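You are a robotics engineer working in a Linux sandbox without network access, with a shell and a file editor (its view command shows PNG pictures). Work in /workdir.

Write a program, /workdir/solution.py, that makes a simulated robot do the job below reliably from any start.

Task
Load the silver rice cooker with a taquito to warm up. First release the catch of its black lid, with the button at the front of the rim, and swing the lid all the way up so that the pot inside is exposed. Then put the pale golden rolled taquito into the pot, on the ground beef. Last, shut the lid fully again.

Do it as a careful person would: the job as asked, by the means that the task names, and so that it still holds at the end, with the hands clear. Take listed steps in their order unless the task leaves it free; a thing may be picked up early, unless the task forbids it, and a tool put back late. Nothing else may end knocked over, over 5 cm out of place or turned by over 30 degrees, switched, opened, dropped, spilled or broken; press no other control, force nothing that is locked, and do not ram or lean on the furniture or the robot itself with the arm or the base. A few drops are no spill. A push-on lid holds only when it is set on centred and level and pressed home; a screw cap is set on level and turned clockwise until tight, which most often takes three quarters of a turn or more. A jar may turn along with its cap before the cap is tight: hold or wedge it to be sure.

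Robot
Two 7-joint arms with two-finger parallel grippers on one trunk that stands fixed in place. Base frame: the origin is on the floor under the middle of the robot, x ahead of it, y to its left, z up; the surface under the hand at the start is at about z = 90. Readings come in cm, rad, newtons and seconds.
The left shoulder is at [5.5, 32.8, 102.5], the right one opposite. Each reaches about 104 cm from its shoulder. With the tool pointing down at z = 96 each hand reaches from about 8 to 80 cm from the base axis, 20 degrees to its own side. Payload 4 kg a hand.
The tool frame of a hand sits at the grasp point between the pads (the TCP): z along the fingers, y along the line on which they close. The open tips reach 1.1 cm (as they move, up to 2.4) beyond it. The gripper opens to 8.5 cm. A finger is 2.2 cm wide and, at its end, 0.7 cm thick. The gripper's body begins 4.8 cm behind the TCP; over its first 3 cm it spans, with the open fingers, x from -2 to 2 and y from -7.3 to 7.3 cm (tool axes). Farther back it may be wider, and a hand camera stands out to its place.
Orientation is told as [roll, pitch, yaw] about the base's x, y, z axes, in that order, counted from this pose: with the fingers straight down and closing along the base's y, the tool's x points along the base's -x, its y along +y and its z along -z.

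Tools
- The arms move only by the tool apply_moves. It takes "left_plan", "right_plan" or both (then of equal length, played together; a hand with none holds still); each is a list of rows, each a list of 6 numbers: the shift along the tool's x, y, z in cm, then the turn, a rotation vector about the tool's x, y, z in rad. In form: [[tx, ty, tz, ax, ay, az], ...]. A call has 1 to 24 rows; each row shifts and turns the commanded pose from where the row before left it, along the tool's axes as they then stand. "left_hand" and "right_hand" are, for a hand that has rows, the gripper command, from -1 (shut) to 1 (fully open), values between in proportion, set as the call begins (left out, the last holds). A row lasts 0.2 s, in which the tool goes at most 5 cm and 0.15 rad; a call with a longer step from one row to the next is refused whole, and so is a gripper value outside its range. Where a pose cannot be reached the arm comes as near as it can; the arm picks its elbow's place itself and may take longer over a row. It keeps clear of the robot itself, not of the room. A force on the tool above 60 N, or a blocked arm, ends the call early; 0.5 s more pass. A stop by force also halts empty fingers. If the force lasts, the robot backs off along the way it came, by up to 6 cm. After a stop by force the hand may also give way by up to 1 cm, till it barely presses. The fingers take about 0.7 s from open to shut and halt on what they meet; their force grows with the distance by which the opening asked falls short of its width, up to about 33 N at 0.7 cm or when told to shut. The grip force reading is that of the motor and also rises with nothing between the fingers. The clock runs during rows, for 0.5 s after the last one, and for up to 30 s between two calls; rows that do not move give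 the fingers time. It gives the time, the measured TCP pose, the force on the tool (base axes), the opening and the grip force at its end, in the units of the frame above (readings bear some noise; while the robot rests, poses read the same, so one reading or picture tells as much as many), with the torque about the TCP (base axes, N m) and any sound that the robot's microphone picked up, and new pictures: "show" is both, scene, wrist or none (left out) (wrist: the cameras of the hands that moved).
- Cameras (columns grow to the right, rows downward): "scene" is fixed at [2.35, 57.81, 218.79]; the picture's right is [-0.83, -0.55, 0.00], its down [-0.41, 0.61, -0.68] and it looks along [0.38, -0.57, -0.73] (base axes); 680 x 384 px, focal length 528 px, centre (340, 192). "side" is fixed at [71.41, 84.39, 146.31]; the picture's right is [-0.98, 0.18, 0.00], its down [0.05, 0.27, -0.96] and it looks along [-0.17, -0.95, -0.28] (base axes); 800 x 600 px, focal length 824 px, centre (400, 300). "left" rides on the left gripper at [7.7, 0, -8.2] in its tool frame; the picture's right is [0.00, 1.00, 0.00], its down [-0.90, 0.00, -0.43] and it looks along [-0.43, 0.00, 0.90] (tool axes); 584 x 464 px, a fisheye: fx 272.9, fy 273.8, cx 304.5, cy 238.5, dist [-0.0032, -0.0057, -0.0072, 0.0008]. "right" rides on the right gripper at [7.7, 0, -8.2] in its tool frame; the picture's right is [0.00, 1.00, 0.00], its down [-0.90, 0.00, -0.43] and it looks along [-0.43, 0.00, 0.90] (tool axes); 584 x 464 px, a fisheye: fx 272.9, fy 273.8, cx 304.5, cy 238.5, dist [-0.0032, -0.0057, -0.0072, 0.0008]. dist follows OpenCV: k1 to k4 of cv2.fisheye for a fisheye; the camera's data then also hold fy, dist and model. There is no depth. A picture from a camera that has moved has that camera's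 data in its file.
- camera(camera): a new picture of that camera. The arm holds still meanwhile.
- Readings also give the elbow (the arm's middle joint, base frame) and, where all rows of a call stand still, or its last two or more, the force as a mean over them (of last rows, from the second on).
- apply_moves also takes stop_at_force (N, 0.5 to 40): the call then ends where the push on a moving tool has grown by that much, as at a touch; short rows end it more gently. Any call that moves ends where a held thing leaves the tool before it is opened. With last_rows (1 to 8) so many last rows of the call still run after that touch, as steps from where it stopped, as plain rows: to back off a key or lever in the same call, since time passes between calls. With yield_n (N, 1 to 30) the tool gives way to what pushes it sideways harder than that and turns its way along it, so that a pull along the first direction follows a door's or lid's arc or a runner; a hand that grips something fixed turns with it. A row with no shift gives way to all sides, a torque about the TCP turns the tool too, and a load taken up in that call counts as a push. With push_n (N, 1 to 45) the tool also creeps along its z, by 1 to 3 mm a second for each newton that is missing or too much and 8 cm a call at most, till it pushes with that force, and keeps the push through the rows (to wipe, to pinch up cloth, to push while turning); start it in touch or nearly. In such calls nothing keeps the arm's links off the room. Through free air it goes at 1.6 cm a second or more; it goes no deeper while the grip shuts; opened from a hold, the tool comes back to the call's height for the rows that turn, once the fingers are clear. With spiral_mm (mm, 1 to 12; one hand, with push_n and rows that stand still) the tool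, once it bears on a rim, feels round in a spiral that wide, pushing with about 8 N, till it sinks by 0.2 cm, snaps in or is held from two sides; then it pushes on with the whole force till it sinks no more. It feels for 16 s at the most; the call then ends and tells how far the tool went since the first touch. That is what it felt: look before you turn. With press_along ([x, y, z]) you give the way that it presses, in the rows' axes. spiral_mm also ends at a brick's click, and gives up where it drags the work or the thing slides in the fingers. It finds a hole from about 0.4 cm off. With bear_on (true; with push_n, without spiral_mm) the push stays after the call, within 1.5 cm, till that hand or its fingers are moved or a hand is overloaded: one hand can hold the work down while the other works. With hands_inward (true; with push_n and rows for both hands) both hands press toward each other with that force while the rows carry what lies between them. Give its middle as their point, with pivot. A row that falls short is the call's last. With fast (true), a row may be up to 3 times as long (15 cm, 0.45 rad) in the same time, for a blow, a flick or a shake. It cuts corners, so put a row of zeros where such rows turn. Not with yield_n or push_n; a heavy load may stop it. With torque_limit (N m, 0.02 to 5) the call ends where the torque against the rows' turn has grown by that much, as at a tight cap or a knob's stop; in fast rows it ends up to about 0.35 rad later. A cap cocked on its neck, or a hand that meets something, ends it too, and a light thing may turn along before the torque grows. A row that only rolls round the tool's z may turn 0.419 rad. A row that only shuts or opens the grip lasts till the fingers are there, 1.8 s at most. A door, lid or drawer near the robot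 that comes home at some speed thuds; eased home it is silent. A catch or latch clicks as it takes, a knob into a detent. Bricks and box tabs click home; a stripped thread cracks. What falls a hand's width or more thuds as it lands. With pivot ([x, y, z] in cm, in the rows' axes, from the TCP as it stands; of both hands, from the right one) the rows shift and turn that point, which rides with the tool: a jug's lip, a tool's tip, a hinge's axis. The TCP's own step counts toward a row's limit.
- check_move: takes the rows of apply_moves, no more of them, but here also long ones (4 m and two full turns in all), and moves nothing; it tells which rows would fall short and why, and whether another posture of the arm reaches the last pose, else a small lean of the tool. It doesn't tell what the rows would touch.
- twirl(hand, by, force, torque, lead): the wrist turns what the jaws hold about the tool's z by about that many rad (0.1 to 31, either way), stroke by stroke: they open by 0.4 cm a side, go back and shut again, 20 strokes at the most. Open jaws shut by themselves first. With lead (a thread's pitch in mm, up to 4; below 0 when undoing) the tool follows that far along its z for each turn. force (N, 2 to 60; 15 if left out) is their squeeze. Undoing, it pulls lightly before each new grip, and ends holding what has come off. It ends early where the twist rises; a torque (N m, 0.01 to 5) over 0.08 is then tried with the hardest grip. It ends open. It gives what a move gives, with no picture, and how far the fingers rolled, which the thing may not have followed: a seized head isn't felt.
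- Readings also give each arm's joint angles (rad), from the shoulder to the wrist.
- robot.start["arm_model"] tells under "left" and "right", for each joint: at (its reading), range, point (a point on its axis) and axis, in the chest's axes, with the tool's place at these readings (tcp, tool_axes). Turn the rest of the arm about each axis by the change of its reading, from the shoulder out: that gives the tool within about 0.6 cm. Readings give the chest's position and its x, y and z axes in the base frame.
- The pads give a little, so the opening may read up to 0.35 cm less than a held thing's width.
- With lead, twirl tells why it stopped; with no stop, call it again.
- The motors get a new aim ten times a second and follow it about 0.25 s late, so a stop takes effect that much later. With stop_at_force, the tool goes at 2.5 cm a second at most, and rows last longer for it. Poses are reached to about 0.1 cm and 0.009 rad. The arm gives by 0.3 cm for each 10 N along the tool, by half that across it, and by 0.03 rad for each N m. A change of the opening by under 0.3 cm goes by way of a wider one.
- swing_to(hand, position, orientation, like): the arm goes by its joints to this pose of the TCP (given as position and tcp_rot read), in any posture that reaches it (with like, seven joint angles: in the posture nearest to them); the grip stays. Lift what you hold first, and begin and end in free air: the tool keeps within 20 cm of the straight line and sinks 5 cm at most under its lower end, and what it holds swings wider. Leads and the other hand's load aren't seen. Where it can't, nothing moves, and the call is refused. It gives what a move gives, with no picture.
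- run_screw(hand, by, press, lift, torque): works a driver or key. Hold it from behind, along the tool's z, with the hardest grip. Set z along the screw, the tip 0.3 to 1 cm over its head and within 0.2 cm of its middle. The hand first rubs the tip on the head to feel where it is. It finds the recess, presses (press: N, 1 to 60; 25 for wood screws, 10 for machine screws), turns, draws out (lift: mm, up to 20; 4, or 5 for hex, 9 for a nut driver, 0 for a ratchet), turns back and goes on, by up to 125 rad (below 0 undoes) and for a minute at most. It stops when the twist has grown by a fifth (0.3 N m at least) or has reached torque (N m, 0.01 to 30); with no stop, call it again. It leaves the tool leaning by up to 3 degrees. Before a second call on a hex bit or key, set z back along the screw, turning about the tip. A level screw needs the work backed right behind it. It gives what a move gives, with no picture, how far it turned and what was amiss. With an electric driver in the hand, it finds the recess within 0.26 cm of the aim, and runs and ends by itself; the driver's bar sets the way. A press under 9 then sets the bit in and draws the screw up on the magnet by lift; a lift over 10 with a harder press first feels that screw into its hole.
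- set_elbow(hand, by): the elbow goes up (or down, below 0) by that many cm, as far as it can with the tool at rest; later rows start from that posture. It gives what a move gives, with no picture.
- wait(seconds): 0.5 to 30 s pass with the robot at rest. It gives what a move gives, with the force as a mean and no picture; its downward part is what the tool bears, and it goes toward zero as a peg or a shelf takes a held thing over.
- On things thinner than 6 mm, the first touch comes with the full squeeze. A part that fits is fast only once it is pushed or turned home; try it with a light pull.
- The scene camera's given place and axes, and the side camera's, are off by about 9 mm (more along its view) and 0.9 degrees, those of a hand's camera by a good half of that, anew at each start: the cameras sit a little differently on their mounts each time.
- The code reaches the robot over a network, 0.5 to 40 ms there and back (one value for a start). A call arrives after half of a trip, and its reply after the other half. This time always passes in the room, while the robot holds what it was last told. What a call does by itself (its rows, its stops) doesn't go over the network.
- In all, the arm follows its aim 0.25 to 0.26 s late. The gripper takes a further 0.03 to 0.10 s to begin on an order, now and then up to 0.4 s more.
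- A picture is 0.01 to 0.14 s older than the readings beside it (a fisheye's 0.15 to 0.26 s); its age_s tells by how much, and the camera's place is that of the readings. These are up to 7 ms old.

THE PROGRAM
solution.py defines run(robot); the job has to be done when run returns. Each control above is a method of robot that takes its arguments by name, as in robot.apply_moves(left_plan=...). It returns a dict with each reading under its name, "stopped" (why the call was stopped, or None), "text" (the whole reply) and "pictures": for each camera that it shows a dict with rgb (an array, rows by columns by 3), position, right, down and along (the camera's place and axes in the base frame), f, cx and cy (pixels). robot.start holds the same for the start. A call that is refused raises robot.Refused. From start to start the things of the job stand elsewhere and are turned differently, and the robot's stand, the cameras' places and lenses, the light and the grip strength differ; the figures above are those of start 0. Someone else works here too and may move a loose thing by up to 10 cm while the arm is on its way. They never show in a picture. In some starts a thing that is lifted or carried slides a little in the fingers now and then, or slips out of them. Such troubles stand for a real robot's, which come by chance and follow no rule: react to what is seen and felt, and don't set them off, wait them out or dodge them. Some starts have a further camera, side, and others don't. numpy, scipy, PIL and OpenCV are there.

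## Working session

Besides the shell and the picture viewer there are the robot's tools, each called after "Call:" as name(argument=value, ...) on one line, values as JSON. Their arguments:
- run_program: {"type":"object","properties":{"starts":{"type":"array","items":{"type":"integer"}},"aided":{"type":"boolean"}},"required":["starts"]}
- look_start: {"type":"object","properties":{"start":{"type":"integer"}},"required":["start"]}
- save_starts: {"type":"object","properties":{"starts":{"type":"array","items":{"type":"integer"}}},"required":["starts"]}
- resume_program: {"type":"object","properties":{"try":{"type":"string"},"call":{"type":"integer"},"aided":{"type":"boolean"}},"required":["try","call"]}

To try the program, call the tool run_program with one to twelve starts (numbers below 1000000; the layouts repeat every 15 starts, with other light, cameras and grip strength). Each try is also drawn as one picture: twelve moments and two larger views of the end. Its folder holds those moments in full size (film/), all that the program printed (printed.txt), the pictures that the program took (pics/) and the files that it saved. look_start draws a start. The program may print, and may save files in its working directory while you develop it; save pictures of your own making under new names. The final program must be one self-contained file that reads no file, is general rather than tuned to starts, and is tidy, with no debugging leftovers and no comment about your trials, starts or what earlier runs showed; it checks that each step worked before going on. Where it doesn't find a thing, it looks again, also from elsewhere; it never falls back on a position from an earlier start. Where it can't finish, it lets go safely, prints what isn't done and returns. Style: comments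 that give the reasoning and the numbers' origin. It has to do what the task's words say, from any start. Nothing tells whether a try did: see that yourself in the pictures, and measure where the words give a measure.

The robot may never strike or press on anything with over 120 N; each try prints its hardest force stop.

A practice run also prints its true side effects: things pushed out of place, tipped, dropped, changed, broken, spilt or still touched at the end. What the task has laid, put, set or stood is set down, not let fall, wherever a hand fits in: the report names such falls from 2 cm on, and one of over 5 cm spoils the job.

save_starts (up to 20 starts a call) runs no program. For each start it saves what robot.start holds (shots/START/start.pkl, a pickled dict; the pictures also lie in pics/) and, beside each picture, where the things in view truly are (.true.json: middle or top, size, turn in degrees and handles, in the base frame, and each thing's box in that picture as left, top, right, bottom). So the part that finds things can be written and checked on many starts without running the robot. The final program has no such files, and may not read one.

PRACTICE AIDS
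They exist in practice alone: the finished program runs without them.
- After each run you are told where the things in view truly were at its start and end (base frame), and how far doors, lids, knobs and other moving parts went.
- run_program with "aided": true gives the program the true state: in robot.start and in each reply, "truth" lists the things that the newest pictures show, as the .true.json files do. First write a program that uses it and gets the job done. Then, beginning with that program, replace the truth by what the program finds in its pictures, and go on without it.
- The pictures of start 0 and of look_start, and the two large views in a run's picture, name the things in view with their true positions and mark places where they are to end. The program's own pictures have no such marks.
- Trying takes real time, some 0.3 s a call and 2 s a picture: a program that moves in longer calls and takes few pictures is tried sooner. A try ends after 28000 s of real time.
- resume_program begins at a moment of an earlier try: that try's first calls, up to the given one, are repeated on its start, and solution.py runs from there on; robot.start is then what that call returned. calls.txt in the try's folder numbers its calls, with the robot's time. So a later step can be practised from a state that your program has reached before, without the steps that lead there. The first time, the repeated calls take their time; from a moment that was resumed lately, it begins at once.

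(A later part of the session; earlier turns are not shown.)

```bash
cd /workdir; ls; ls dev; cat dev/main.py
```

```text
dev
m0.png
m1.png
m2.png
pics
runs
shots
solution.py
start0
tab.py
aided1.py
aided2.py
cal.py
cal2.py
data.py
e1.py
e2.py
e3.py
e4.py
geo.py
kin.py
lib.py
main.py
mont.py
mounts.pkl
p1.py
p2.py
p3.py
p4.py
p5.py
p6.py
p7.py
part1.py
q1.py
q2.py
q3.py
q4.py
q5.py
setups.pkl
t1.py
t2.py
t3.py
t4.py
wrap.py
"""Load the rice cooker with the taquito: open the lid, lay the taquito on the beef, shut the lid.

The left hand looks, presses the button and carries the taquito; the right hand shuts the lid
while the left camera watches. Lengths are in cm, angles in rad, places in the base frame.
"""
from collections import namedtuple
from functools import cached_property
from itertools import combinations, product

import cv2
import numpy as np
from scipy.ndimage import map_coordinates
from scipy.optimize import least_squares
from scipy.spatial.transform import Rotation

rad = np.radians
UP = np.array([0.0, 0.0, 1.0])
COUNTER_Z = 90.0                        # given with the robot

# The cooker's shape, measured from pictures. Pairs are (distance from its axis, height).
WALL_FOOT = (10.55, COUNTER_Z + 1.2)    # lower edge of the silver wall
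WALL_TOP = (10.9, COUNTER_Z + 12.9)     # where the black rim covers the wall
BUTTON = (11.55, COUNTER_Z + 12.8)      # middle of the release button's face
HINGE = (10.8, COUNTER_Z + 15.7)        # opposite the button
BUTTON_HALF = (2.05, 1.15)              # half its width and height
RIM_Z = COUNTER_Z + 16.3
BEEF_Z = COUNTER_Z + 12.3
POT_RADIUS = 8.7
LID_RADIUS = 10.9                       # also the way from the hinge to the lid's middle
LID_THICKNESS = 4.4
PLATE_RADIUS = 9.35                     # the light plate and seal inside the black lid
LID_UP = rad(91)                        # the hinge's stop

TAQUITO_HALF = 5.8                      # it is a roll 11.6 long and 1.9 thick
TAQUITO_RADIUS = 0.95


class Failed(Exception):
    """A step can't be finished."""


class Slipped(Exception):
    """The taquito has left the fingers."""


def flat(heading):
    """The level unit vector(s) with this heading."""
    return np.stack([np.cos(heading), np.sin(heading), np.zeros_like(heading, float)], -1)


def bearing(vector):
    return np.arctan2(vector[..., 1], vector[..., 0])


def wrap(angle, period=2 * np.pi):
    return (angle + period / 2) % period - period / 2


def ramp(value, zero, one):
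    """A soft threshold: 0 at `zero`, 1 at `one`."""
    return np.clip((value - zero) / (one - zero), 0, 1)


def around(middle, reach, step):
    return middle + np.arange(-reach, reach + step / 2, step)


def best_of(score, *ranges):
    """The point of the grid spanned by the ranges that scores highest, and its score."""
    grid = [g.ravel() for g in np.meshgrid(*ranges)]
    scores = score(*grid)
    k = np.argmax(scores)
    return [g[k] for g in grid], scores[k]


def patch(middle, heading, along, across):
    """A level grid of points about `middle`, with these offsets along and across the heading."""
    along, across = (g.reshape(-1, 1) for g in np.meshgrid(along, across))
    return (middle[..., None, :] + along * flat(heading)[..., None, :]
            + across * flat(heading + np.pi / 2)[..., None, :])


# ------------------------------------------------------------------------------------ seeing

class View:
    """A fisheye picture of the hand camera.

    `mount` corrects the camera's given pose (shift and turn, in its own axes). Colours are taken
    relative to that of the green `counter`, which cancels the camera's cast and brightness.
    `fingers` holds the corners of a box round each fingertip.
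    """

    def __init__(self, picture, mount, counter=None, fingers=()):
        self.picture, self.counter, self.fingers = picture, counter, fingers
        axes = np.column_stack([picture['right'], picture['down'], picture['along']])
        self.eye = np.asarray(picture['position']) + axes @ mount[:3]
        self.axes = axes @ Rotation.from_rotvec(mount[3:]).as_matrix()
        self.focal = np.array([picture['f'], picture['fy']])
        self.centre = np.array([picture['cx'], picture['cy']])

    def stretch(self, angle):
        """OpenCV's fisheye model: the radius in the picture over the angle off the axis."""
        return np.polyval([*self.picture['dist'][::-1], 1], angle ** 2)

    def pixels(self, points):
        local = (points - self.eye) @ self.axes
        off = np.maximum(np.hypot(local[..., 0], local[..., 1]), 1e-9)
        angle = np.minimum(np.arctan2(off, local[..., 2]), np.pi / 2)
        scale = angle * self.stretch(angle) / off
        return self.centre + self.focal * local[..., :2] * scale[..., None]

    def on_counter(self, pixels):
        """Where the rays of these pixels meet the counter's plane."""
        xy = (pixels - self.centre) / self.focal
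        angle = radius = np.maximum(np.hypot(*xy.T), 1e-9)
        for _ in range(6):
            angle = radius / self.stretch(angle)
        rays = np.column_stack([xy * (np.sin(angle) / radius)[:, None], np.cos(angle)]) @ self.axes.T
        return self.eye + rays * ((COUNTER_Z - self.eye[2]) / rays[:, 2:])

    def sample(self, image, points):
        """The image's values where these points appear (0 outside the picture)."""
        pixels = self.pixels(points)
        return map_coordinates(image, [pixels[..., 1], pixels[..., 0]], order=1)

    @cached_property
    def colour(self):
        """Logs of red over green, of blue over green and of green; all are 0 on the counter.

        Measured (red, blue): the counter 0 +- 0.05 in each; grey things 0.1, 0.15; the taquito
        0.2 to 0.45, -0.1 to -0.45; the beef 0.6, -0.6. The 5 calms the grain in dark places.
        """
        r, g, b = np.log((self.picture['rgb'] + 5.0) / (self.counter + 5)).transpose(2, 0, 1)
        return r - g, b - g, g

    @cached_property
    def golden(self):
        """How much each pixel looks like the taquito: warmer than the counter, paler than the beef.

        Strong light bleaches it to white, so the light grey finger pads pass too and are blanked.
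        """
        red, _, light = self.colour
        warm = ramp(red, 0.06, 0.12) * ramp(light + red, -0.7, -0.35)
        bleached = ramp(self.picture['rgb'][..., 0], 235.0, 250.0)
        golden = np.maximum(warm, bleached) * ramp(red, 0.58, 0.48)
        for corners in self.fingers:
            cv2.fillConvexPoly(golden, cv2.convexHull(np.int32(self.pixels(corners))), 0)
        return golden

    def lighter(self, these, those):
        """How much lighter these points look than those (-1 to 1), as a mean over the last axis."""
        light = self.colour[2]
        return np.tanh(self.sample(light, these) - self.sample(light, those)).mean(-1)


def fit_mount(pictures):
    """The error of the hand camera's given pose, or None if the pictures don't tell it.

    A speck of the marbled counter must land on the same spot of the counter's plane from every
    picture. Pictures from different headings and heights fix all six numbers.
    """
    sift, specks, pairs = cv2.SIFT_create(1500, contrastThreshold=0.01), [], []
    for picture in pictures:
        keys, looks = sift.detectAndCompute(np.ascontiguousarray(picture['rgb'][..., 1]), None)
        if len(keys) >= 50:
            pixels = np.array([key.pt for key in keys])
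            specks.append((picture, pixels, looks, View(picture, np.zeros(6)).on_counter(pixels)))
    for (one, pixels1, looks1, spots1), (two, pixels2, looks2, spots2) in combinations(specks, 2):
        # The given pose is good enough to rule out partners more than 6 cm away.
        near = (np.linalg.norm(spots1[:, None] - spots2, axis=2) < 6).astype(np.uint8)
        clear = [m[0] for m in cv2.BFMatcher().knnMatch(looks1, looks2, 2, mask=near)
                 if len(m) == 2 and m[0].distance < 0.6 * m[1].distance]
        if len(clear) >= 30:
            pairs.append((one, pixels1[[m.queryIdx for m in clear]],
                          two, pixels2[[m.trainIdx for m in clear]]))
    if len(pairs) < 3:
        return None

    def misses(mount):
        return np.concatenate([View(one, mount).on_counter(a) - View(two, mount).on_counter(b)
                               for one, a, two, b in pairs])[:, :2].ravel()

    mount = np.zeros(6)
    for loss in ('soft_l1', 'cauchy'):  # specks on things above the counter are outliers
        mount = least_squares(misses, mount, loss=loss, f_scale=0.1, x_scale='jac').x
    # A pixel covers about 0.15 cm of the counter, and a right fit misses by less than that.
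    return mount if np.median(abs(misses(mount))) < 0.1 else None


class Cooker(namedtuple('Cooker', 'x y heading')):
    """The cooker's axis, and the heading from its button to its hinge."""

    def point(self, back, z, right=0.0):
        """A point `back` behind the axis (toward the hinge) and `right` beside it, at height z."""
        return (np.array([self.x, self.y, 0.0]) + np.multiply.outer(z, UP)
                + np.multiply.outer(back, flat(self.heading))
                + np.multiply.outer(right, flat(self.heading - np.pi / 2)))

    def lid_point(self, angle, along, above=0.0, right=0.0):
        """A point of the lid at this opening angle: `along` from the hinge, `above` its underside."""
        cos, sin = np.cos(angle), np.sin(angle)
        return self.point(HINGE[0] - along * cos + above * sin, HINGE[1] + along * sin + above * cos, right)

    def distance(self, points):
        """How far these points lie from the axis."""
        return np.hypot(points[..., 0] - self.x, points[..., 1] - self.y)

    def touches(self, points):
        """Whether any of these points is within 0.7 cm of the cooker's wall or of its raised lid."""
        distance, z = self.distance(points), points[..., 2]
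        back = (points - self.point(0, 0)) @ flat(self.heading)
        wall = (z < RIM_Z + 0.7) & (distance > POT_RADIUS - 0.7) & (distance < BUTTON[0] + 0.7)
        lid = (back > HINGE[0] - 0.7) & (distance < 2 * LID_RADIUS) & (z < HINGE[1] + 2 * LID_RADIUS + 0.7)
        return (wall | lid).any()


def find_cooker(view):
    """The cooker in this view, lid open or shut, or None."""
    red, blue, light = view.colour
    silver = ramp(red + blue, 0.05, 0.13) * ramp(abs(red - blue), 0.4, 0.3) * ramp(light, -0.8, -0.5)
    black = ramp(light + np.maximum(red, 0), -0.2, -0.6)

    def arc(x, y, edge, rise):
        """Points `rise` above an edge of a cooker at (x, y), on the side that faces the camera."""
        middle = np.stack([x, y, np.full_like(x, edge[1] + rise)], -1)
        facing = bearing(view.eye - middle)[:, None] + rad(np.linspace(-50, 50, 21))
        return middle[:, None] + edge[0] * flat(facing)

    def bands(x, y):
        """A black rim over a silver wall that ends above the counter."""
        return np.prod([view.sample(image, arc(x, y, edge, rise)) for image, edge, rise in (
            (black, WALL_TOP, 1.3), (silver, WALL_TOP, -1.5),
            (silver, WALL_FOOT, 2), (1 - silver, WALL_FOOT, -2.5))], 0).mean(-1)

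    def edges(x, y):
        """The wall is lighter than what lies just over its top and just under its foot."""
        return sum(view.lighter(arc(x, y, edge, inward * gap), arc(x, y, edge, -inward * gap))
                   for edge, inward in ((WALL_TOP, -1), (WALL_FOOT, 1)) for gap in (0.15, 0.35))

    # The first grid covers the counter as far as the arms reach.
    (x, y), likeness = best_of(bands, np.arange(35.0, 100.0), np.arange(-45.0, 50.0))
    (x, y), _ = best_of(edges, around(x, 2.5, 0.2), around(y, 2.5, 0.2))
    (x, y), _ = best_of(edges, around(x, 0.3, 0.05), around(y, 0.3, 0.05))

    def notch(headings):
        """The button's lower half is a black notch in the wall; the weakest of its edges counts."""
        def face(across, z):
            return patch(np.array([x, y, z]), headings, -BUTTON[0], across)
        half, foot = BUTTON_HALF[0], BUTTON[1] - BUTTON_HALF[1]
        gaps, across = np.array([0.15, 0.3, 0.45]), [-1.2, 0, 1.2]
        sides = [view.lighter(face(s * (half + gaps), foot + 0.5), face(s * (half - gaps), foot + 0.5))
                 for s in (-1, 1)]
        return np.min([*sides, view.lighter(face(across, foot - 0.6), face(across, foot + 0.6))], 0)

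    away = bearing(np.array([x, y, 0]) - view.eye)
    (heading,), contrast = best_of(notch, around(away, rad(60), rad(0.2)))
    # Black on silver is a contrast of about 0.8, and most of the arc should show the bands.
    return Cooker(x, y, heading) if likeness > 0.3 and contrast > 0.5 else None


def lid_angle(view, cooker):
    """How far the lid stands open, by the outline of its light inner plate; None if that is hidden."""
    turn = rad(np.arange(0, 360, 6))

    def outline(angles):
        def circle(radius):
            along, right = LID_RADIUS + radius * np.cos(turn), radius * np.sin(turn)
            return cooker.lid_point(angles[:, None], along, 0.3, right)
        return np.mean([view.lighter(circle(PLATE_RADIUS - gap), circle(PLATE_RADIUS + gap))
                        for gap in (0.25, 0.5, 0.75)], 0)

    (angle,), contrast = best_of(outline, rad(np.arange(30, 105, 0.5)))
    return angle if contrast > 0.3 else None


def pot_in_sight(view, cooker):
    """The share of the pot's mouth in which its warm colours show rather than the black lid."""
    offsets = around(0, POT_RADIUS, 0.2)
    mouth = patch(cooker.point(0, RIM_Z), 0.0, offsets, offsets)
    red, blue, light = view.colour
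    warm = ramp(red - blue, 0.35, 0.5) * ramp(light + red, -1.0, -0.7)
    return view.sample(warm, mouth[cooker.distance(mouth) < POT_RADIUS]).mean()


class Taquito(namedtuple('Taquito', 'middle heading score')):
    """Where the taquito lies, and how well it was recognised (1 if clear on all sides)."""

    @property
    def on_beef(self):
        return self.middle[2] > BEEF_Z

    @property
    def ends(self):
        return patch(self.middle, self.heading, [-TAQUITO_HALF, TAQUITO_HALF], 0)


def find_taquito(view, cooker, near, reach):
    """The taquito within `reach` of `near` and at that height (on the counter or the beef), or None.

    It is a golden bar of the right size with bare counter, or darker beef, all round it.
    """
    red, blue, light = view.colour
    spots = patch(np.asarray(near, float), 0.0, around(0, reach, 0.6), around(0, reach, 0.6))
    if near[2] > BEEF_Z:
        golden, bright = view.golden * ramp(light, -0.6, -0.1), light
        ground = 1 - golden
        spots = spots[cooker.distance(spots) < POT_RADIUS]
    else:
        golden, bright = view.golden, light + red
        ground = ramp(np.hypot(red, 0.6 * blue), 0.15, 0.09) * ramp(light, -1.5, -1.1) * (1 - golden)
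        # Leave out what the cooker hides: its wall mirrors the room in light stripes.
        sight = spots + np.linspace(0, 0.5, 20)[:, None, None] * (view.eye - spots)
        spots = spots[~((cooker.distance(sight) < WALL_TOP[0]) & (sight[..., 2] < RIM_Z)).any(0)]
    spots = spots[view.sample(golden, spots) > 0.5]
< truncated lines 360-562 >
... half = self.picture(), self.left.opening / 2
        boxes = [product((-1.3, 1.3), (s * (half - 0.15), s * (half + 1)), (-3, TIP)) for s in (-1, 1)]
        return View(picture, self.mount, self.counter, [self.left.pose.carry(list(b)) for b in boxes])

    def look_from(self, pose):
        self.left.go(pose, opening=FULL_OPENING)
        return self.look()

    def survey(self):
        """Bring both arms into a known posture, calibrate the left camera and find the cooker."""
        self.right.swing(lookout(36.3, -32.9, 32, 0, 0), ELBOW_UP)
        self.left.swing(lookout(36.3, 32.9, 32, 0, 0), ELBOW_UP)
        pictures = []
        for pose in SURVEY + LOOKOUTS:
            self.left.go(pose, opening=FULL_OPENING)
            pictures.append(self.picture())
            if len(pictures) >= len(SURVEY):
                self.mount = fit_mount(pictures)
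                if self.mount is not None:
                    break
        else:
            raise Failed("the hand camera can't be calibrated on the counter")
        # The counter fills most of the middle of these pictures, above the fingers.
        self.counter = np.median([picture['rgb'][120:260, 200:400] for picture in pictures], (0, 1, 2))
        self.seek_cooker(self.look())

    def seek_cooker(self, view):
        """Find the cooker in this view, or else from the lookouts; True if this view did."""
        self.cooker = find_cooker(view)
        if self.cooker:
            return True
        for pose in SURVEY[-1:] + LOOKOUTS:
            self.cooker = find_cooker(self.look_from(pose))
            if self.cooker:
                return False
        raise Failed('the rice cooker is not to be seen')

    def face_cooker(self, back):
        """Look at the cooker and its whole lid from `back` in front of its axis; refresh its place."""
        for _ in range(3):
            before = self.cooker
            view = self.look_from(Pose(before.point(-back, RIM_Z + 7), before.heading, rad(80)))
            if self.seek_cooker(view) and before.distance(self.cooker.point(0, 0)) < 3:
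                return view
        raise Failed("the rice cooker can't be made out from the front")

    # ---- opening

    def open_lid(self):
        # The button gives at about 3 N; from about 25 N on the cooker would tip.
        for force in (7, 10, 13, None):
            view = self.face_cooker(25)
            angle = lid_angle(view, self.cooker)
            if angle and angle > LID_UP - rad(7) and pot_in_sight(view, self.cooker) > 0.2:
                return
            if force is None:
                raise Failed("the lid doesn't stand fully open")
            if angle:
                self.raise_lid(angle)
            else:
                self.press_button(force)

    def press_button(self, force):
        """Press with the shut fingertips; the lid's spring then swings it up."""
        # At this tilt the hand clears the counter, and the tips' upper edge, 1 cm up, leads.
        on_it = Pose(self.cooker.point(-BUTTON[0], BUTTON[1] - 1), self.cooker.heading, rad(70))
        on_it = on_it.shifted(along_fingers=-TIP)
        self.left.go(on_it.shifted(ahead=-2), opening=0)
        self.left.feel(on_it.shifted(ahead=1), touch=force, step=0.3)
        self.left.go(on_it.shifted(ahead=-6))

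    def raise_lid(self, angle):
        """Push a lid that has stuck on its way up to the hinge's stop, near its edge and lightly."""
        way = [Pose(self.cooker.lid_point(a, 2 * LID_RADIUS - 3), self.cooker.heading, rad(85))
               .shifted(along_fingers=-TIP) for a in np.linspace(angle - rad(12), LID_UP + rad(2), 8)]
        self.left.go(way[0].shifted(ahead=-10), way[0], opening=0)
        self.left.feel(*way[1:], touch=4, step=0.5)
        self.left.go(self.left.pose.shifted(ahead=-12))

    # ---- loading

    def load(self):
        for attempt in range(8):
            try:
                taquito = self.seek_taquito(attempt)
                # One that has slipped into the pot is taken up and laid properly, if the hand fits.
                if taquito.on_beef and self.well_in_pot(taquito) and not self.plan_grasp(taquito):
                    return
                ahead = self.pick(taquito)
                if ahead is not None and not taquito.on_beef:
                    ahead = self.carry_to_pot()
                if ahead is None:
                    continue
                self.lay(ahead)
                taquito = self.look_in_pot()
                if taquito and self.well_in_pot(taquito):
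                    return
            except Slipped:
                print('The taquito slipped out of the fingers; looking for it.')
                self.left.go(self.left.pose.shifted(up=max(0, OVER_RIM_Z - self.left.pose.position[2])))
        raise Failed("the taquito couldn't be laid in the pot")

    def well_in_pot(self, taquito):
        return self.cooker.distance(taquito.ends).max() < POT_RADIUS + 0.3

    def look_in_pot(self):
        """From here the camera looks straight into the pot, and the fingers stay over its front rim."""
        view = self.look_from(Pose(self.cooker.point(-10, RIM_Z + 7), self.cooker.heading, rad(45)))
        return find_taquito(view, self.cooker, self.cooker.point(0, BEEF_Z + TAQUITO_RADIUS), POT_RADIUS)

    def seek_taquito(self, attempt):
        """The first clear sighting, or else the best; each attempt begins at another lookout."""
        taquito = self.look_in_pot() if self.maybe_in_pot else None
        if taquito:
            return taquito
        self.maybe_in_pot, sightings = False, []
        for k in range(len(LOOKOUTS)):
            view = self.look_from(LOOKOUTS[(attempt + k) % len(LOOKOUTS)])
            # 45 cm round this spot is all the counter that the arm reaches.
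            taquito = find_taquito(view, self.cooker, (55, 0, COUNTER_Z + TAQUITO_RADIUS), 45)
            if taquito and taquito.score > 0.8:
                return taquito
            sightings += [taquito] if taquito else []
        if not sightings:
            raise Failed('the taquito is not to be seen')
        return max(sightings, key=lambda seen: seen.score)

    def plan_grasp(self, taquito):
        """A grasp that the arm reaches and that keeps the hand off the cooker, or None.

        The hand points along the taquito, best away from the shoulder. If need be it stands askew
        by up to 20 degrees: the closing fingers then turn the taquito into line.
        """
        # In the pot the hand has to come from the front, between the cooker's neighbours.
        best = self.cooker.heading if taquito.on_beef else bearing(taquito.middle - SHOULDER)
        most = rad(35) if taquito.on_beef else np.pi
        options = [(wrap(taquito.heading - best, np.pi) + flip + askew, askew)
                   for flip in (0, -np.pi, np.pi) for askew in rad([0, -10, 10, -20, 20])]
        for turn, _ in sorted(options, key=lambda option: abs(option[0]) + 4 * abs(option[1])):
            grasp = Pose(taquito.middle, best + turn, CARRY_TILT).shifted(-GRIP_AHEAD, GRIP_DEPTH)
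            way = [grasp.shifted(up=6 if taquito.on_beef else 10), grasp]
            swept = np.array([pose.carry(HAND_POINTS) for pose in path([self.left.pose, *way], 1, 0.1)])
            if abs(turn) <= most and not self.cooker.touches(swept) and self.left.can_follow(way):
                return grasp
        return None

    def pick(self, taquito):
        """Take the taquito up; how far its middle is ahead of the TCP, or None if it was missed."""
        left, grasp = self.left, self.plan_grasp(taquito)
        if grasp is None:
            raise Failed('the taquito lies where the hand cannot take it')
        # Someone may move it meanwhile, so look twice on the way down. From 2 cm back the camera
        # sees the near end past the hand. An opening of 5 leaves 1.5 cm at either side.
        for height in () if taquito.on_beef else (10, 3.5):
            left.go(grasp.shifted(-2, height), opening=5)
            seen = find_taquito(self.look(), self.cooker, taquito.middle, 4)
            turned = seen and wrap(seen.heading - taquito.heading, np.pi)
            if not seen or np.linalg.norm(seen.middle - taquito.middle) > 2.5 or abs(turned) > rad(12):
                left.go(grasp.shifted(-2, 10))
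                return None
            grasp = Pose(seen.middle, grasp.heading + turned, CARRY_TILT).shifted(-GRIP_AHEAD, GRIP_DEPTH)
            taquito = seen
        # Feel for the surface, so that the pads reach as far under the roll's middle as they can.
        left.go(*[grasp.shifted(up=6)] * bool(taquito.on_beef), grasp.shifted(up=1.2), opening=5)
        left.feel(grasp.shifted(up=-1.2), touch=1.5 if taquito.on_beef else 3, step=0.2)
        if left.pose.position[2] < grasp.position[2] + 0.7:     # else a finger stands on something
            left.go(left.pose.shifted(up=0.3))                  # the tips come forward as they close
            left.grip(GRIP_OPENING)
        if not left.holds_taquito():
            left.grip(5)
            left.go(left.pose.shifted(up=8))
            return None
        left.loaded, self.picked_at = True, left.pose
        left.go(left.pose.shifted(up=1.5 if taquito.on_beef else 6))
        return GRIP_AHEAD

    def carry_to_pot(self):
        """Carry it over the rim; how far its middle is ahead of the TCP, or None if it was put back."""
        left = self.left
        for _ in range(3):
            # Stop 28 cm short of the axis and 30 degrees to the right of the front. There the
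            # taquito shows against bare counter, with the cooker beside it.
            before = self.cooker
            left.go(Pose(before.point(-24, OVER_RIM_Z, 14), before.heading, CARRY_TILT))
            view = self.look()
            held = left.pose.shifted(up=-GRIP_DEPTH)
            ahead = front_end(view, held.position, held.heading) - TAQUITO_HALF
            self.cooker = find_cooker(view) or before
            # It has 2.9 cm to spare at either end in the pot. One that has swung in the fingers
            # also seems longer or shorter.
            if abs(ahead - GRIP_AHEAD) > 1.5:
                break
            if before.distance(self.cooker.point(0, 0)) < 3:
                self.maybe_in_pot = True
                left.go(Pose(self.cooker.point(-ahead - 1.8, OVER_RIM_Z), self.cooker.heading, CARRY_TILT),
                        self.over_beef(ahead))
                return ahead
        self.put_back()
        return None

    def over_beef(self, ahead):
        """The pose that holds the taquito in the middle of the pot, 2 cm over the beef."""
        z = BEEF_Z + 2 + TAQUITO_RADIUS + GRIP_DEPTH
        return Pose(self.cooker.point(-ahead, z), self.cooker.heading, CARRY_TILT)

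    def lay(self, ahead):
        """Lower the taquito till the beef bears it, let go and draw out the way the hand came."""
        over = self.over_beef(ahead)
        if np.linalg.norm(self.left.pose.position - over.position) > 0.5:
            self.left.go(over)
        for _ in range(2):              # so light a touch can be noise, if it comes too early
            self.left.feel(over.shifted(up=-3.2), touch=1.5, step=0.2)
            if self.left.pose.position[2] < over.position[2] - 1.3:
                break
        self.let_go()
        self.left.go(over.shifted(-1.3, 3.5))

    def let_go(self):
        self.left.loaded = False
        self.left.grip(3.6)             # 0.8 cm a side frees it without stirring the beef

    def put_back(self):
        """Set the taquito down where it was taken."""
        self.left.go(self.picked_at.shifted(up=6), self.picked_at.shifted(up=3))
        self.left.feel(self.picked_at.shifted(up=-0.2), touch=3, step=0.2)
        self.let_go()
        self.left.go(self.picked_at.shifted(up=8))

    # ---- shutting

    def shut_lid(self):
        # The catch takes at under 8 N. If it hasn't, the spring opens the lid again.
        for force in (8, 12, 16, None):
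            view = self.face_cooker(32)
            if lid_angle(view, self.cooker) is None and pot_in_sight(view, self.cooker) < 0.008:
                return                  # a slit of 9 degrees would show 2 to 3 % of the pot
            if force is None:
                raise Failed("the lid doesn't stay shut")
            self.swing_lid_down(force)

    def swing_lid_down(self, force):
        """Reach behind the lid from the right with shut fingers, lead it down and press it home."""
        right, cooker = self.right, self.cooker

        def tips_at(angle, above, beside, tilt):
            # 16.5 from the hinge is on the dome, between the handle and the front edge.
            pose = Pose(cooker.lid_point(angle, 16.5, above, beside), cooker.heading + rad(80), tilt)
            return pose.shifted(along_fingers=-TIP)

        # Level fingers pass under the wall cupboard; they tilt down as the lid comes down.
        level, behind = rad(87), LID_THICKNESS + 1.6
        arc = [tips_at(rad(a), LID_THICKNESS, 5.5, rad(60 + 0.3 * a)) for a in range(80, 0, -10)]
        right.grip(0)
        # These joint angles keep the elbow in front of the trunk, away from the wall.
        right.swing(tips_at(LID_UP, -10, 14, level), like=[0.4, 0.5, 0.7, 1.8, -2.1, 1.3, 2.1])
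        right.go(tips_at(LID_UP, behind, 13, level))
        blocked = (right.feel(tips_at(LID_UP, behind, 5.5, level), touch=6, step=2)
                   or right.feel(*arc, touch=15, step=1.5))
        if not blocked:                 # 10 degrees are 2.9 cm at the fingertips
            right.feel(right.pose.shifted(up=-4), touch=force)
        right.go(right.pose.shifted(up=3), right.pose.shifted(up=5, along_fingers=-14))

    def give_up(self):
        """Leave the taquito on something and draw both hands back the way their fingers point."""
        for step in (self.put_down, lambda: self.draw_back(self.left), lambda: self.draw_back(self.right)):
            try:
                step()
            except (Failed, Slipped, self.robot.Refused) as trouble:
                print('While letting go:', trouble or 'the taquito slipped out')

    def put_down(self):
        if self.left.loaded and self.cooker.distance(self.left.pose.position) < POT_RADIUS:
            self.lay(GRIP_AHEAD)
        elif self.left.loaded:
            self.put_back()

    @staticmethod
    def draw_back(arm):
        arm.feel(arm.pose.shifted(along_fingers=-8), touch=10, step=2)


def run(robot):
    job = Job(robot)
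    steps = [('find the rice cooker', job.survey), ('open the lid', job.open_lid),
             ('lay the taquito on the beef', job.load), ('shut the lid', job.shut_lid)]
    for k, (_, step) in enumerate(steps):
        try:
            step()
        except (Failed, robot.Refused) as trouble:
            job.give_up()
            print(f"Gave up: {trouble}. Not done: {', '.join(name for name, _ in steps[k:])}.")
            return
    print('Done: the taquito lies on the beef and the lid is shut.')
```

```bash
cd /workdir; cat dev/wrap.py; cat dev/aided2.py; cat dev/data.py
```

```text
# ===== development wrapper (not part of the final program) =====
import pickle as _pk, traceback as _tb
_LOG=[];_DUMP=[];_J=[]
def _log(*a): _LOG.append(' '.join(str(np.round(x,2)) if isinstance(x,(float,np.ndarray)) else str(x) for x in a))
class _Spy:
    def __init__(s,r): s._r=r; s.start=r.start; s.Refused=r.Refused; s.truth=None
    def __getattr__(s,k):
        f=getattr(s._r,k)
        def g(**kw):
            r=f(**kw)
            if k=='camera':
                L=_J[0].left; _DUMP.append(dict(tag=str(len(_DUMP)),pic=r['pictures']['left'],truth=r.get('truth'),p=L.pose.position,R=L.axes,opening=L.opening))
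                t=[x for x in r.get('truth') or [] if x['name']=='taquito']
                _log('pic',len(_DUMP)-1,L.pose.position,np.degrees(L.pose.heading),*([t[0]['centre'],t[0]['yaw']] if t else []))
            elif k=='check_move': _log('check',{a:b for a,b in r.items() if a!='pictures'})
            else:
                ex=[l for l in r['text'].split('\n') if not l.startswith(('left','right','chest','clock'))]
                sd='right' if 'right_plan' in kw else 'left'
                if ex or r['stopped']: _log('  ',k,r['clock'],r[sd+'_position'],r[sd+'_wrist_force'],r[sd+'_opening'],r['stopped'],[e for e in ex if 'stopped' not in e])
            return r
        return g
def _trace(name):
    f=globals()[name]
    def g(*a,**k):
        r=f(*a,**k); _log(' ',name,*(r if isinstance(r,tuple) else [r])); return r
    globals()[name]=g
for _n in('fit_mount','find_cooker','lid_angle','pot_in_sight','find_taquito','front_end'): _trace(_n)
_init=Job.__init__
def _i(s,r): _init(s,r); _J[:]=[s]
Job.__init__=_i
_run=run
def run(robot):
    try: _run(_Spy(robot))
    finally:
        open('log.txt','w').write('\n'.join(_LOG)+'\n'); _pk.dump(dict(views=_DUMP,mount=_J[0].mount,counter=_J[0].counter),open('dump.pkl','wb'))
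import numpy as np, cv2, pickle
from scipy.spatial.transform import Rotation as Rot
D=np.radians
R0=np.diag([-1.,1.,-1.]); UP=np.array([0,0,1.])
def flat(h): return np.array([np.cos(h),np.sin(h),0.])
def aim(h,t):
    f=flat(h); z=np.sin(t)*f-np.cos(t)*UP; x=np.cos(t)*f+np.sin(t)*UP
    return np.column_stack([x,np.cross(z,x),z])
def wrap(a): return (a+np.pi)%(2*np.pi)-np.pi
DUMP=[]
class Link:
    def __init__(s,robot): s.robot=robot; s.last=robot.start
class Arm:
    def __init__(s,link,side): s.link=link; s.robot=link.robot; s.side=side
    def get(s,k): return s.link.last[s.side+'_'+k]
    @property
    def p(s): return np.array(s.get('position'),float)
    @property
    def R(s): return Rot.from_euler('xyz',s.get('tcp_rot')).as_matrix()@R0
    def ht(s):
        R=s.R; h=np.arctan2(R[0,1],-R[1,1]); return h,np.arctan2(R[:,2]@flat(h),-R[2,2])
    def go(s,*way,step=4.0,turn=0.13,grip=None,**kw):
        p,R=s.p,s.R; h,t=s.ht(); rows=[]
        for q,h1,t1 in way:
            q=np.asarray(q,float)
            n=max(1,int(np.ceil(max(np.linalg.norm(q-p)/step,np.hypot(h1-h,t1-t)/turn))))
            for k in range(1,n+1):
                S=aim(h+(h1-h)*k/n,t+(t1-t)*k/n)
                rows.append([*map(float,R.T@(q-p)/n),*map(float,Rot.from_matrix(R.T@S).as_rotvec())]); R=S
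            p,h,t=q,h1,t1
        r=s.play(rows,grip,**kw)
        if not r['stopped'] and np.linalg.norm(s.p-p)>0.6: print('SHORT',s.p,p,r['text'])
        return r
    def play(s,rows,grip=None,**kw):
        for i in range(0,len(rows),24):
            a={s.side+'_plan':rows[i:i+24]}
            if grip is not None: a[s.side+'_hand']=grip/4.25-1
            s.link.last=r=s.robot.apply_moves(**a,**kw)
            ex=[l for l in r['text'].split('\n') if not l.startswith(('left','right','chest','clock'))]
            if r['stopped'] and 'stop_at_force' not in kw: print('   >>',r['clock'],ex)
            if r['stopped']: break
        return r
    def grip(s,w,n=3): return s.play([[0]*6]*n,w)
    def swing(s,p,h,t,like):
        s.link.last=s.robot.swing_to(hand=s.side,position=[float(v) for v in p],orientation=Rot.from_matrix(aim(h,t)@R0).as_euler('xyz').tolist(),like=like)
    def look(s,tag):
        s.link.last=s.robot.wait(seconds=0.5)
        r=s.robot.camera(camera=s.side)
        DUMP.append(dict(tag=tag,pic=r['pictures'][s.side],truth=r.get('truth'),p=s.p,R=s.R,opening=s.get('opening'),side=s.side))
        t=truth(r,'taquito');l=truth(r,'rice cooker lid')
        return r
def truth(r,name):
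    for x in r.get('truth') or []:
        if x['name']==name: return x
def run(robot):
    try: job(robot)
    finally:
        for c in('left','right'): DUMP.append(dict(tag='start',pic=robot.start['pictures'][c],truth=robot.start['truth'],side=c,opening=8.5))
        pickle.dump(DUMP,open('dump.pkl','wb'))
def job(robot):
    link=Link(robot); L=Arm(link,'left'); Rr=Arm(link,'right')
    tq=truth(robot.start,'taquito')
    Rr.swing([36.3,-32.9,122],0,0,[0,0,0,1.3,0,1.84,0.])
    L.swing([36.3,32.9,122],0,0,[0,0,0,1.3,0,1.84,0.])
    L.go(([42,18,112],D(20),D(20)),grip=8.5); L.look('c1')
    L.go(([40,22,122],D(-80),D(40))); L.look('c2')
    L.go(([42,10,112],D(-80),D(20))); L.look('c3')
    L.go(([40,10,124],D(-30),D(25))); L.look('c4')
    L.go(([48,20,122],D(-22),D(55)))
    r=L.look('survey')
    lid=truth(r,'rice cooker lid'); piv=np.array(lid['pivot']); tq=truth(r,'taquito') or tq
    h=D(-34.8); f=flat(h); C=piv-f*10.8; C[2]=0; rt=np.cross(f,UP)
    B=piv-f*22.4; B[2]=102.8
    rng=np.random.default_rng(int(robot.start['pictures']['scene']['position'][0]**2*100))
    j=lambda s:rng.normal(0,s,3)*[1,1,0]
    L.go((C-f*23+UP*106+j(1),h+rng.normal(0,.1),D(70))); L.look('front'); L.grip(0,4); L.look('front0')
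    z=aim(h,D(70))[:,2]
    L.go((B-f*2-z*2.4-UP*1,h,D(70)))
    L.go((L.p+f*3,h,D(70)),step=0.3,stop_at_force=7)
    L.go((L.p-f*6,h,D(70)),(C-f*24+UP*113,h,D(80)),grip=None)
    L.grip(8.5)
    r=L.look('open'); tq=truth(r,'taquito') or tq
    th=D(35)
    for attempt in range(5):
        L.go((np.array([45,10,122.]),D(-30),D(25)),grip=8.5); r=L.look('search'); tq=truth(r,'taquito') or tq
        for k in range(3):
            T=np.array(tq['centre']); ha=D(tq['yaw']); nat=np.arctan2(T[1]-33,T[0]-6)
            d=wrap(ha-nat)
            if abs(d)>np.pi/2: d=wrap(d+np.pi)
            ha=nat+d
            G=T+UP*1.9-flat(ha)*0.7
            L.go((G+UP*10-flat(ha)*2,ha,th),grip=5); r=L.look('over'); t2=truth(r,'taquito') or tq
            same=np.linalg.norm(np.array(t2['centre'])-T)<0.5; tq=t2
            if not same: continue
            L.go((G+UP*1.2,ha,th)); r=L.look('low'); t2=truth(r,'taquito') or tq
            same=np.linalg.norm(np.array(t2['centre'])-T)<0.5; tq=t2
            if same: break
            L.go((L.p+UP*8,ha,th))
        L.go((G-UP*1,ha,th),step=0.2,stop_at_force=3)
        L.go((L.p+UP*0.4,ha,th)); L.grip(1.2,4)
        if L.go((L.p+UP*6,ha,th))['stopped']: L.look('lost'); continue
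        L.look('lifted')
        if L.go((C-f*22+UP*111,h,th))['stopped']: L.look('lost'); continue
        L.look('before')
        if L.go((C-f*2.5+UP*110.5,h,th),(C-f*0.7+UP*107,h,th))['stopped']: L.look('lost'); L.go((L.p+UP*4,h,th));L.look('lost2'); continue
        L.look('above')
        L.go((C-f*0.7+UP*103.5,h,th),step=0.2,stop_at_force=1.5)
        L.grip(3.6); L.look('letgo')
        L.go((C-f*2+UP*110,h,th),(C-f*9+UP*113,h,D(45))); L.look('placed')
        break
    L.go((C-f*30+UP*114-rt*8,h+D(-10),D(65))); L.look('watch')
    def tip(phi,l,hh,s): return piv+l*(-f*np.cos(phi)+UP*np.sin(phi))+hh*(f*np.sin(phi)+UP*np.cos(phi))+s*rt
    def pose(phi,hh,s,t):
        return tip(D(phi),16.5,hh,s)-aim(h+D(80),D(t))[:,2]*2.4,h+D(80),D(t)
    Rr.grip(0,2)
    Rr.swing(*pose(91,-10,14,87),[0.4,0.5,0.7,1.8,-2.1,1.3,2.1])
    Rr.go(pose(91,6,13,87)); Rr.go(pose(91,6,5.5,87),step=2,stop_at_force=6)
    Rr.go(*[pose(phi,4.5,5.5,60+phi*0.3) for phi in (80,70,60,50)],step=1.5); L.look('half')
    Rr.go(*[pose(phi,4.5,5.5,60+phi*0.3) for phi in (40,30,20,10)],step=1.5); L.look('ajar')
    Rr.go((Rr.p-UP*4,*Rr.ht()),step=0.25,stop_at_force=8)
    Rr.go((Rr.p+UP*3,*Rr.ht()),(Rr.p+UP*8-Rr.R[:,2]*12,*Rr.ht()))
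    L.look('shut')
    L.go((C-f*24+UP*113,h,D(80)),grip=8.5); L.look('shut2')
    L.go((C-f*23+UP*106,h,D(70))); L.look('shut3')
import pickle,numpy as np,glob,cv2
def dump(n,run='006'):
    return pickle.load(open(f'/workdir/runs/{run}_start{n}/dump.pkl','rb'))
def tr(d,name):
    for x in d['truth'] or []:
        if x['name']==name: return x
def get(tag,ns=range(1,13),run='006'):
    return [(n,d) for n in ns for d in dump(n,run) if d['tag']==tag]
def sheet(ims,out,cols=4,sc=0.6,labels=None):
    ims=[cv2.resize(np.ascontiguousarray(i),None,fx=sc,fy=sc,interpolation=cv2.INTER_AREA if sc<1 else cv2.INTER_LINEAR) for i in ims]
    h=max(i.shape[0] for i in ims);w=max(i.shape[1] for i in ims)
    W=np.zeros((h*((len(ims)+cols-1)//cols),w*cols,3),np.uint8)
    for k,i in enumerate(ims):
        if i.ndim==2: i=np.dstack([i]*3)
        i=np.ascontiguousarray(i)
        if labels: cv2.putText(i,str(labels[k]),(3,12),0,0.45,(0,255,255),1)
        W[(k//cols)*h:(k//cols)*h+i.shape[0],(k%cols)*w:(k%cols)*w+i.shape[1]]=i
    cv2.imwrite(out,W[:,:,::-1])
```

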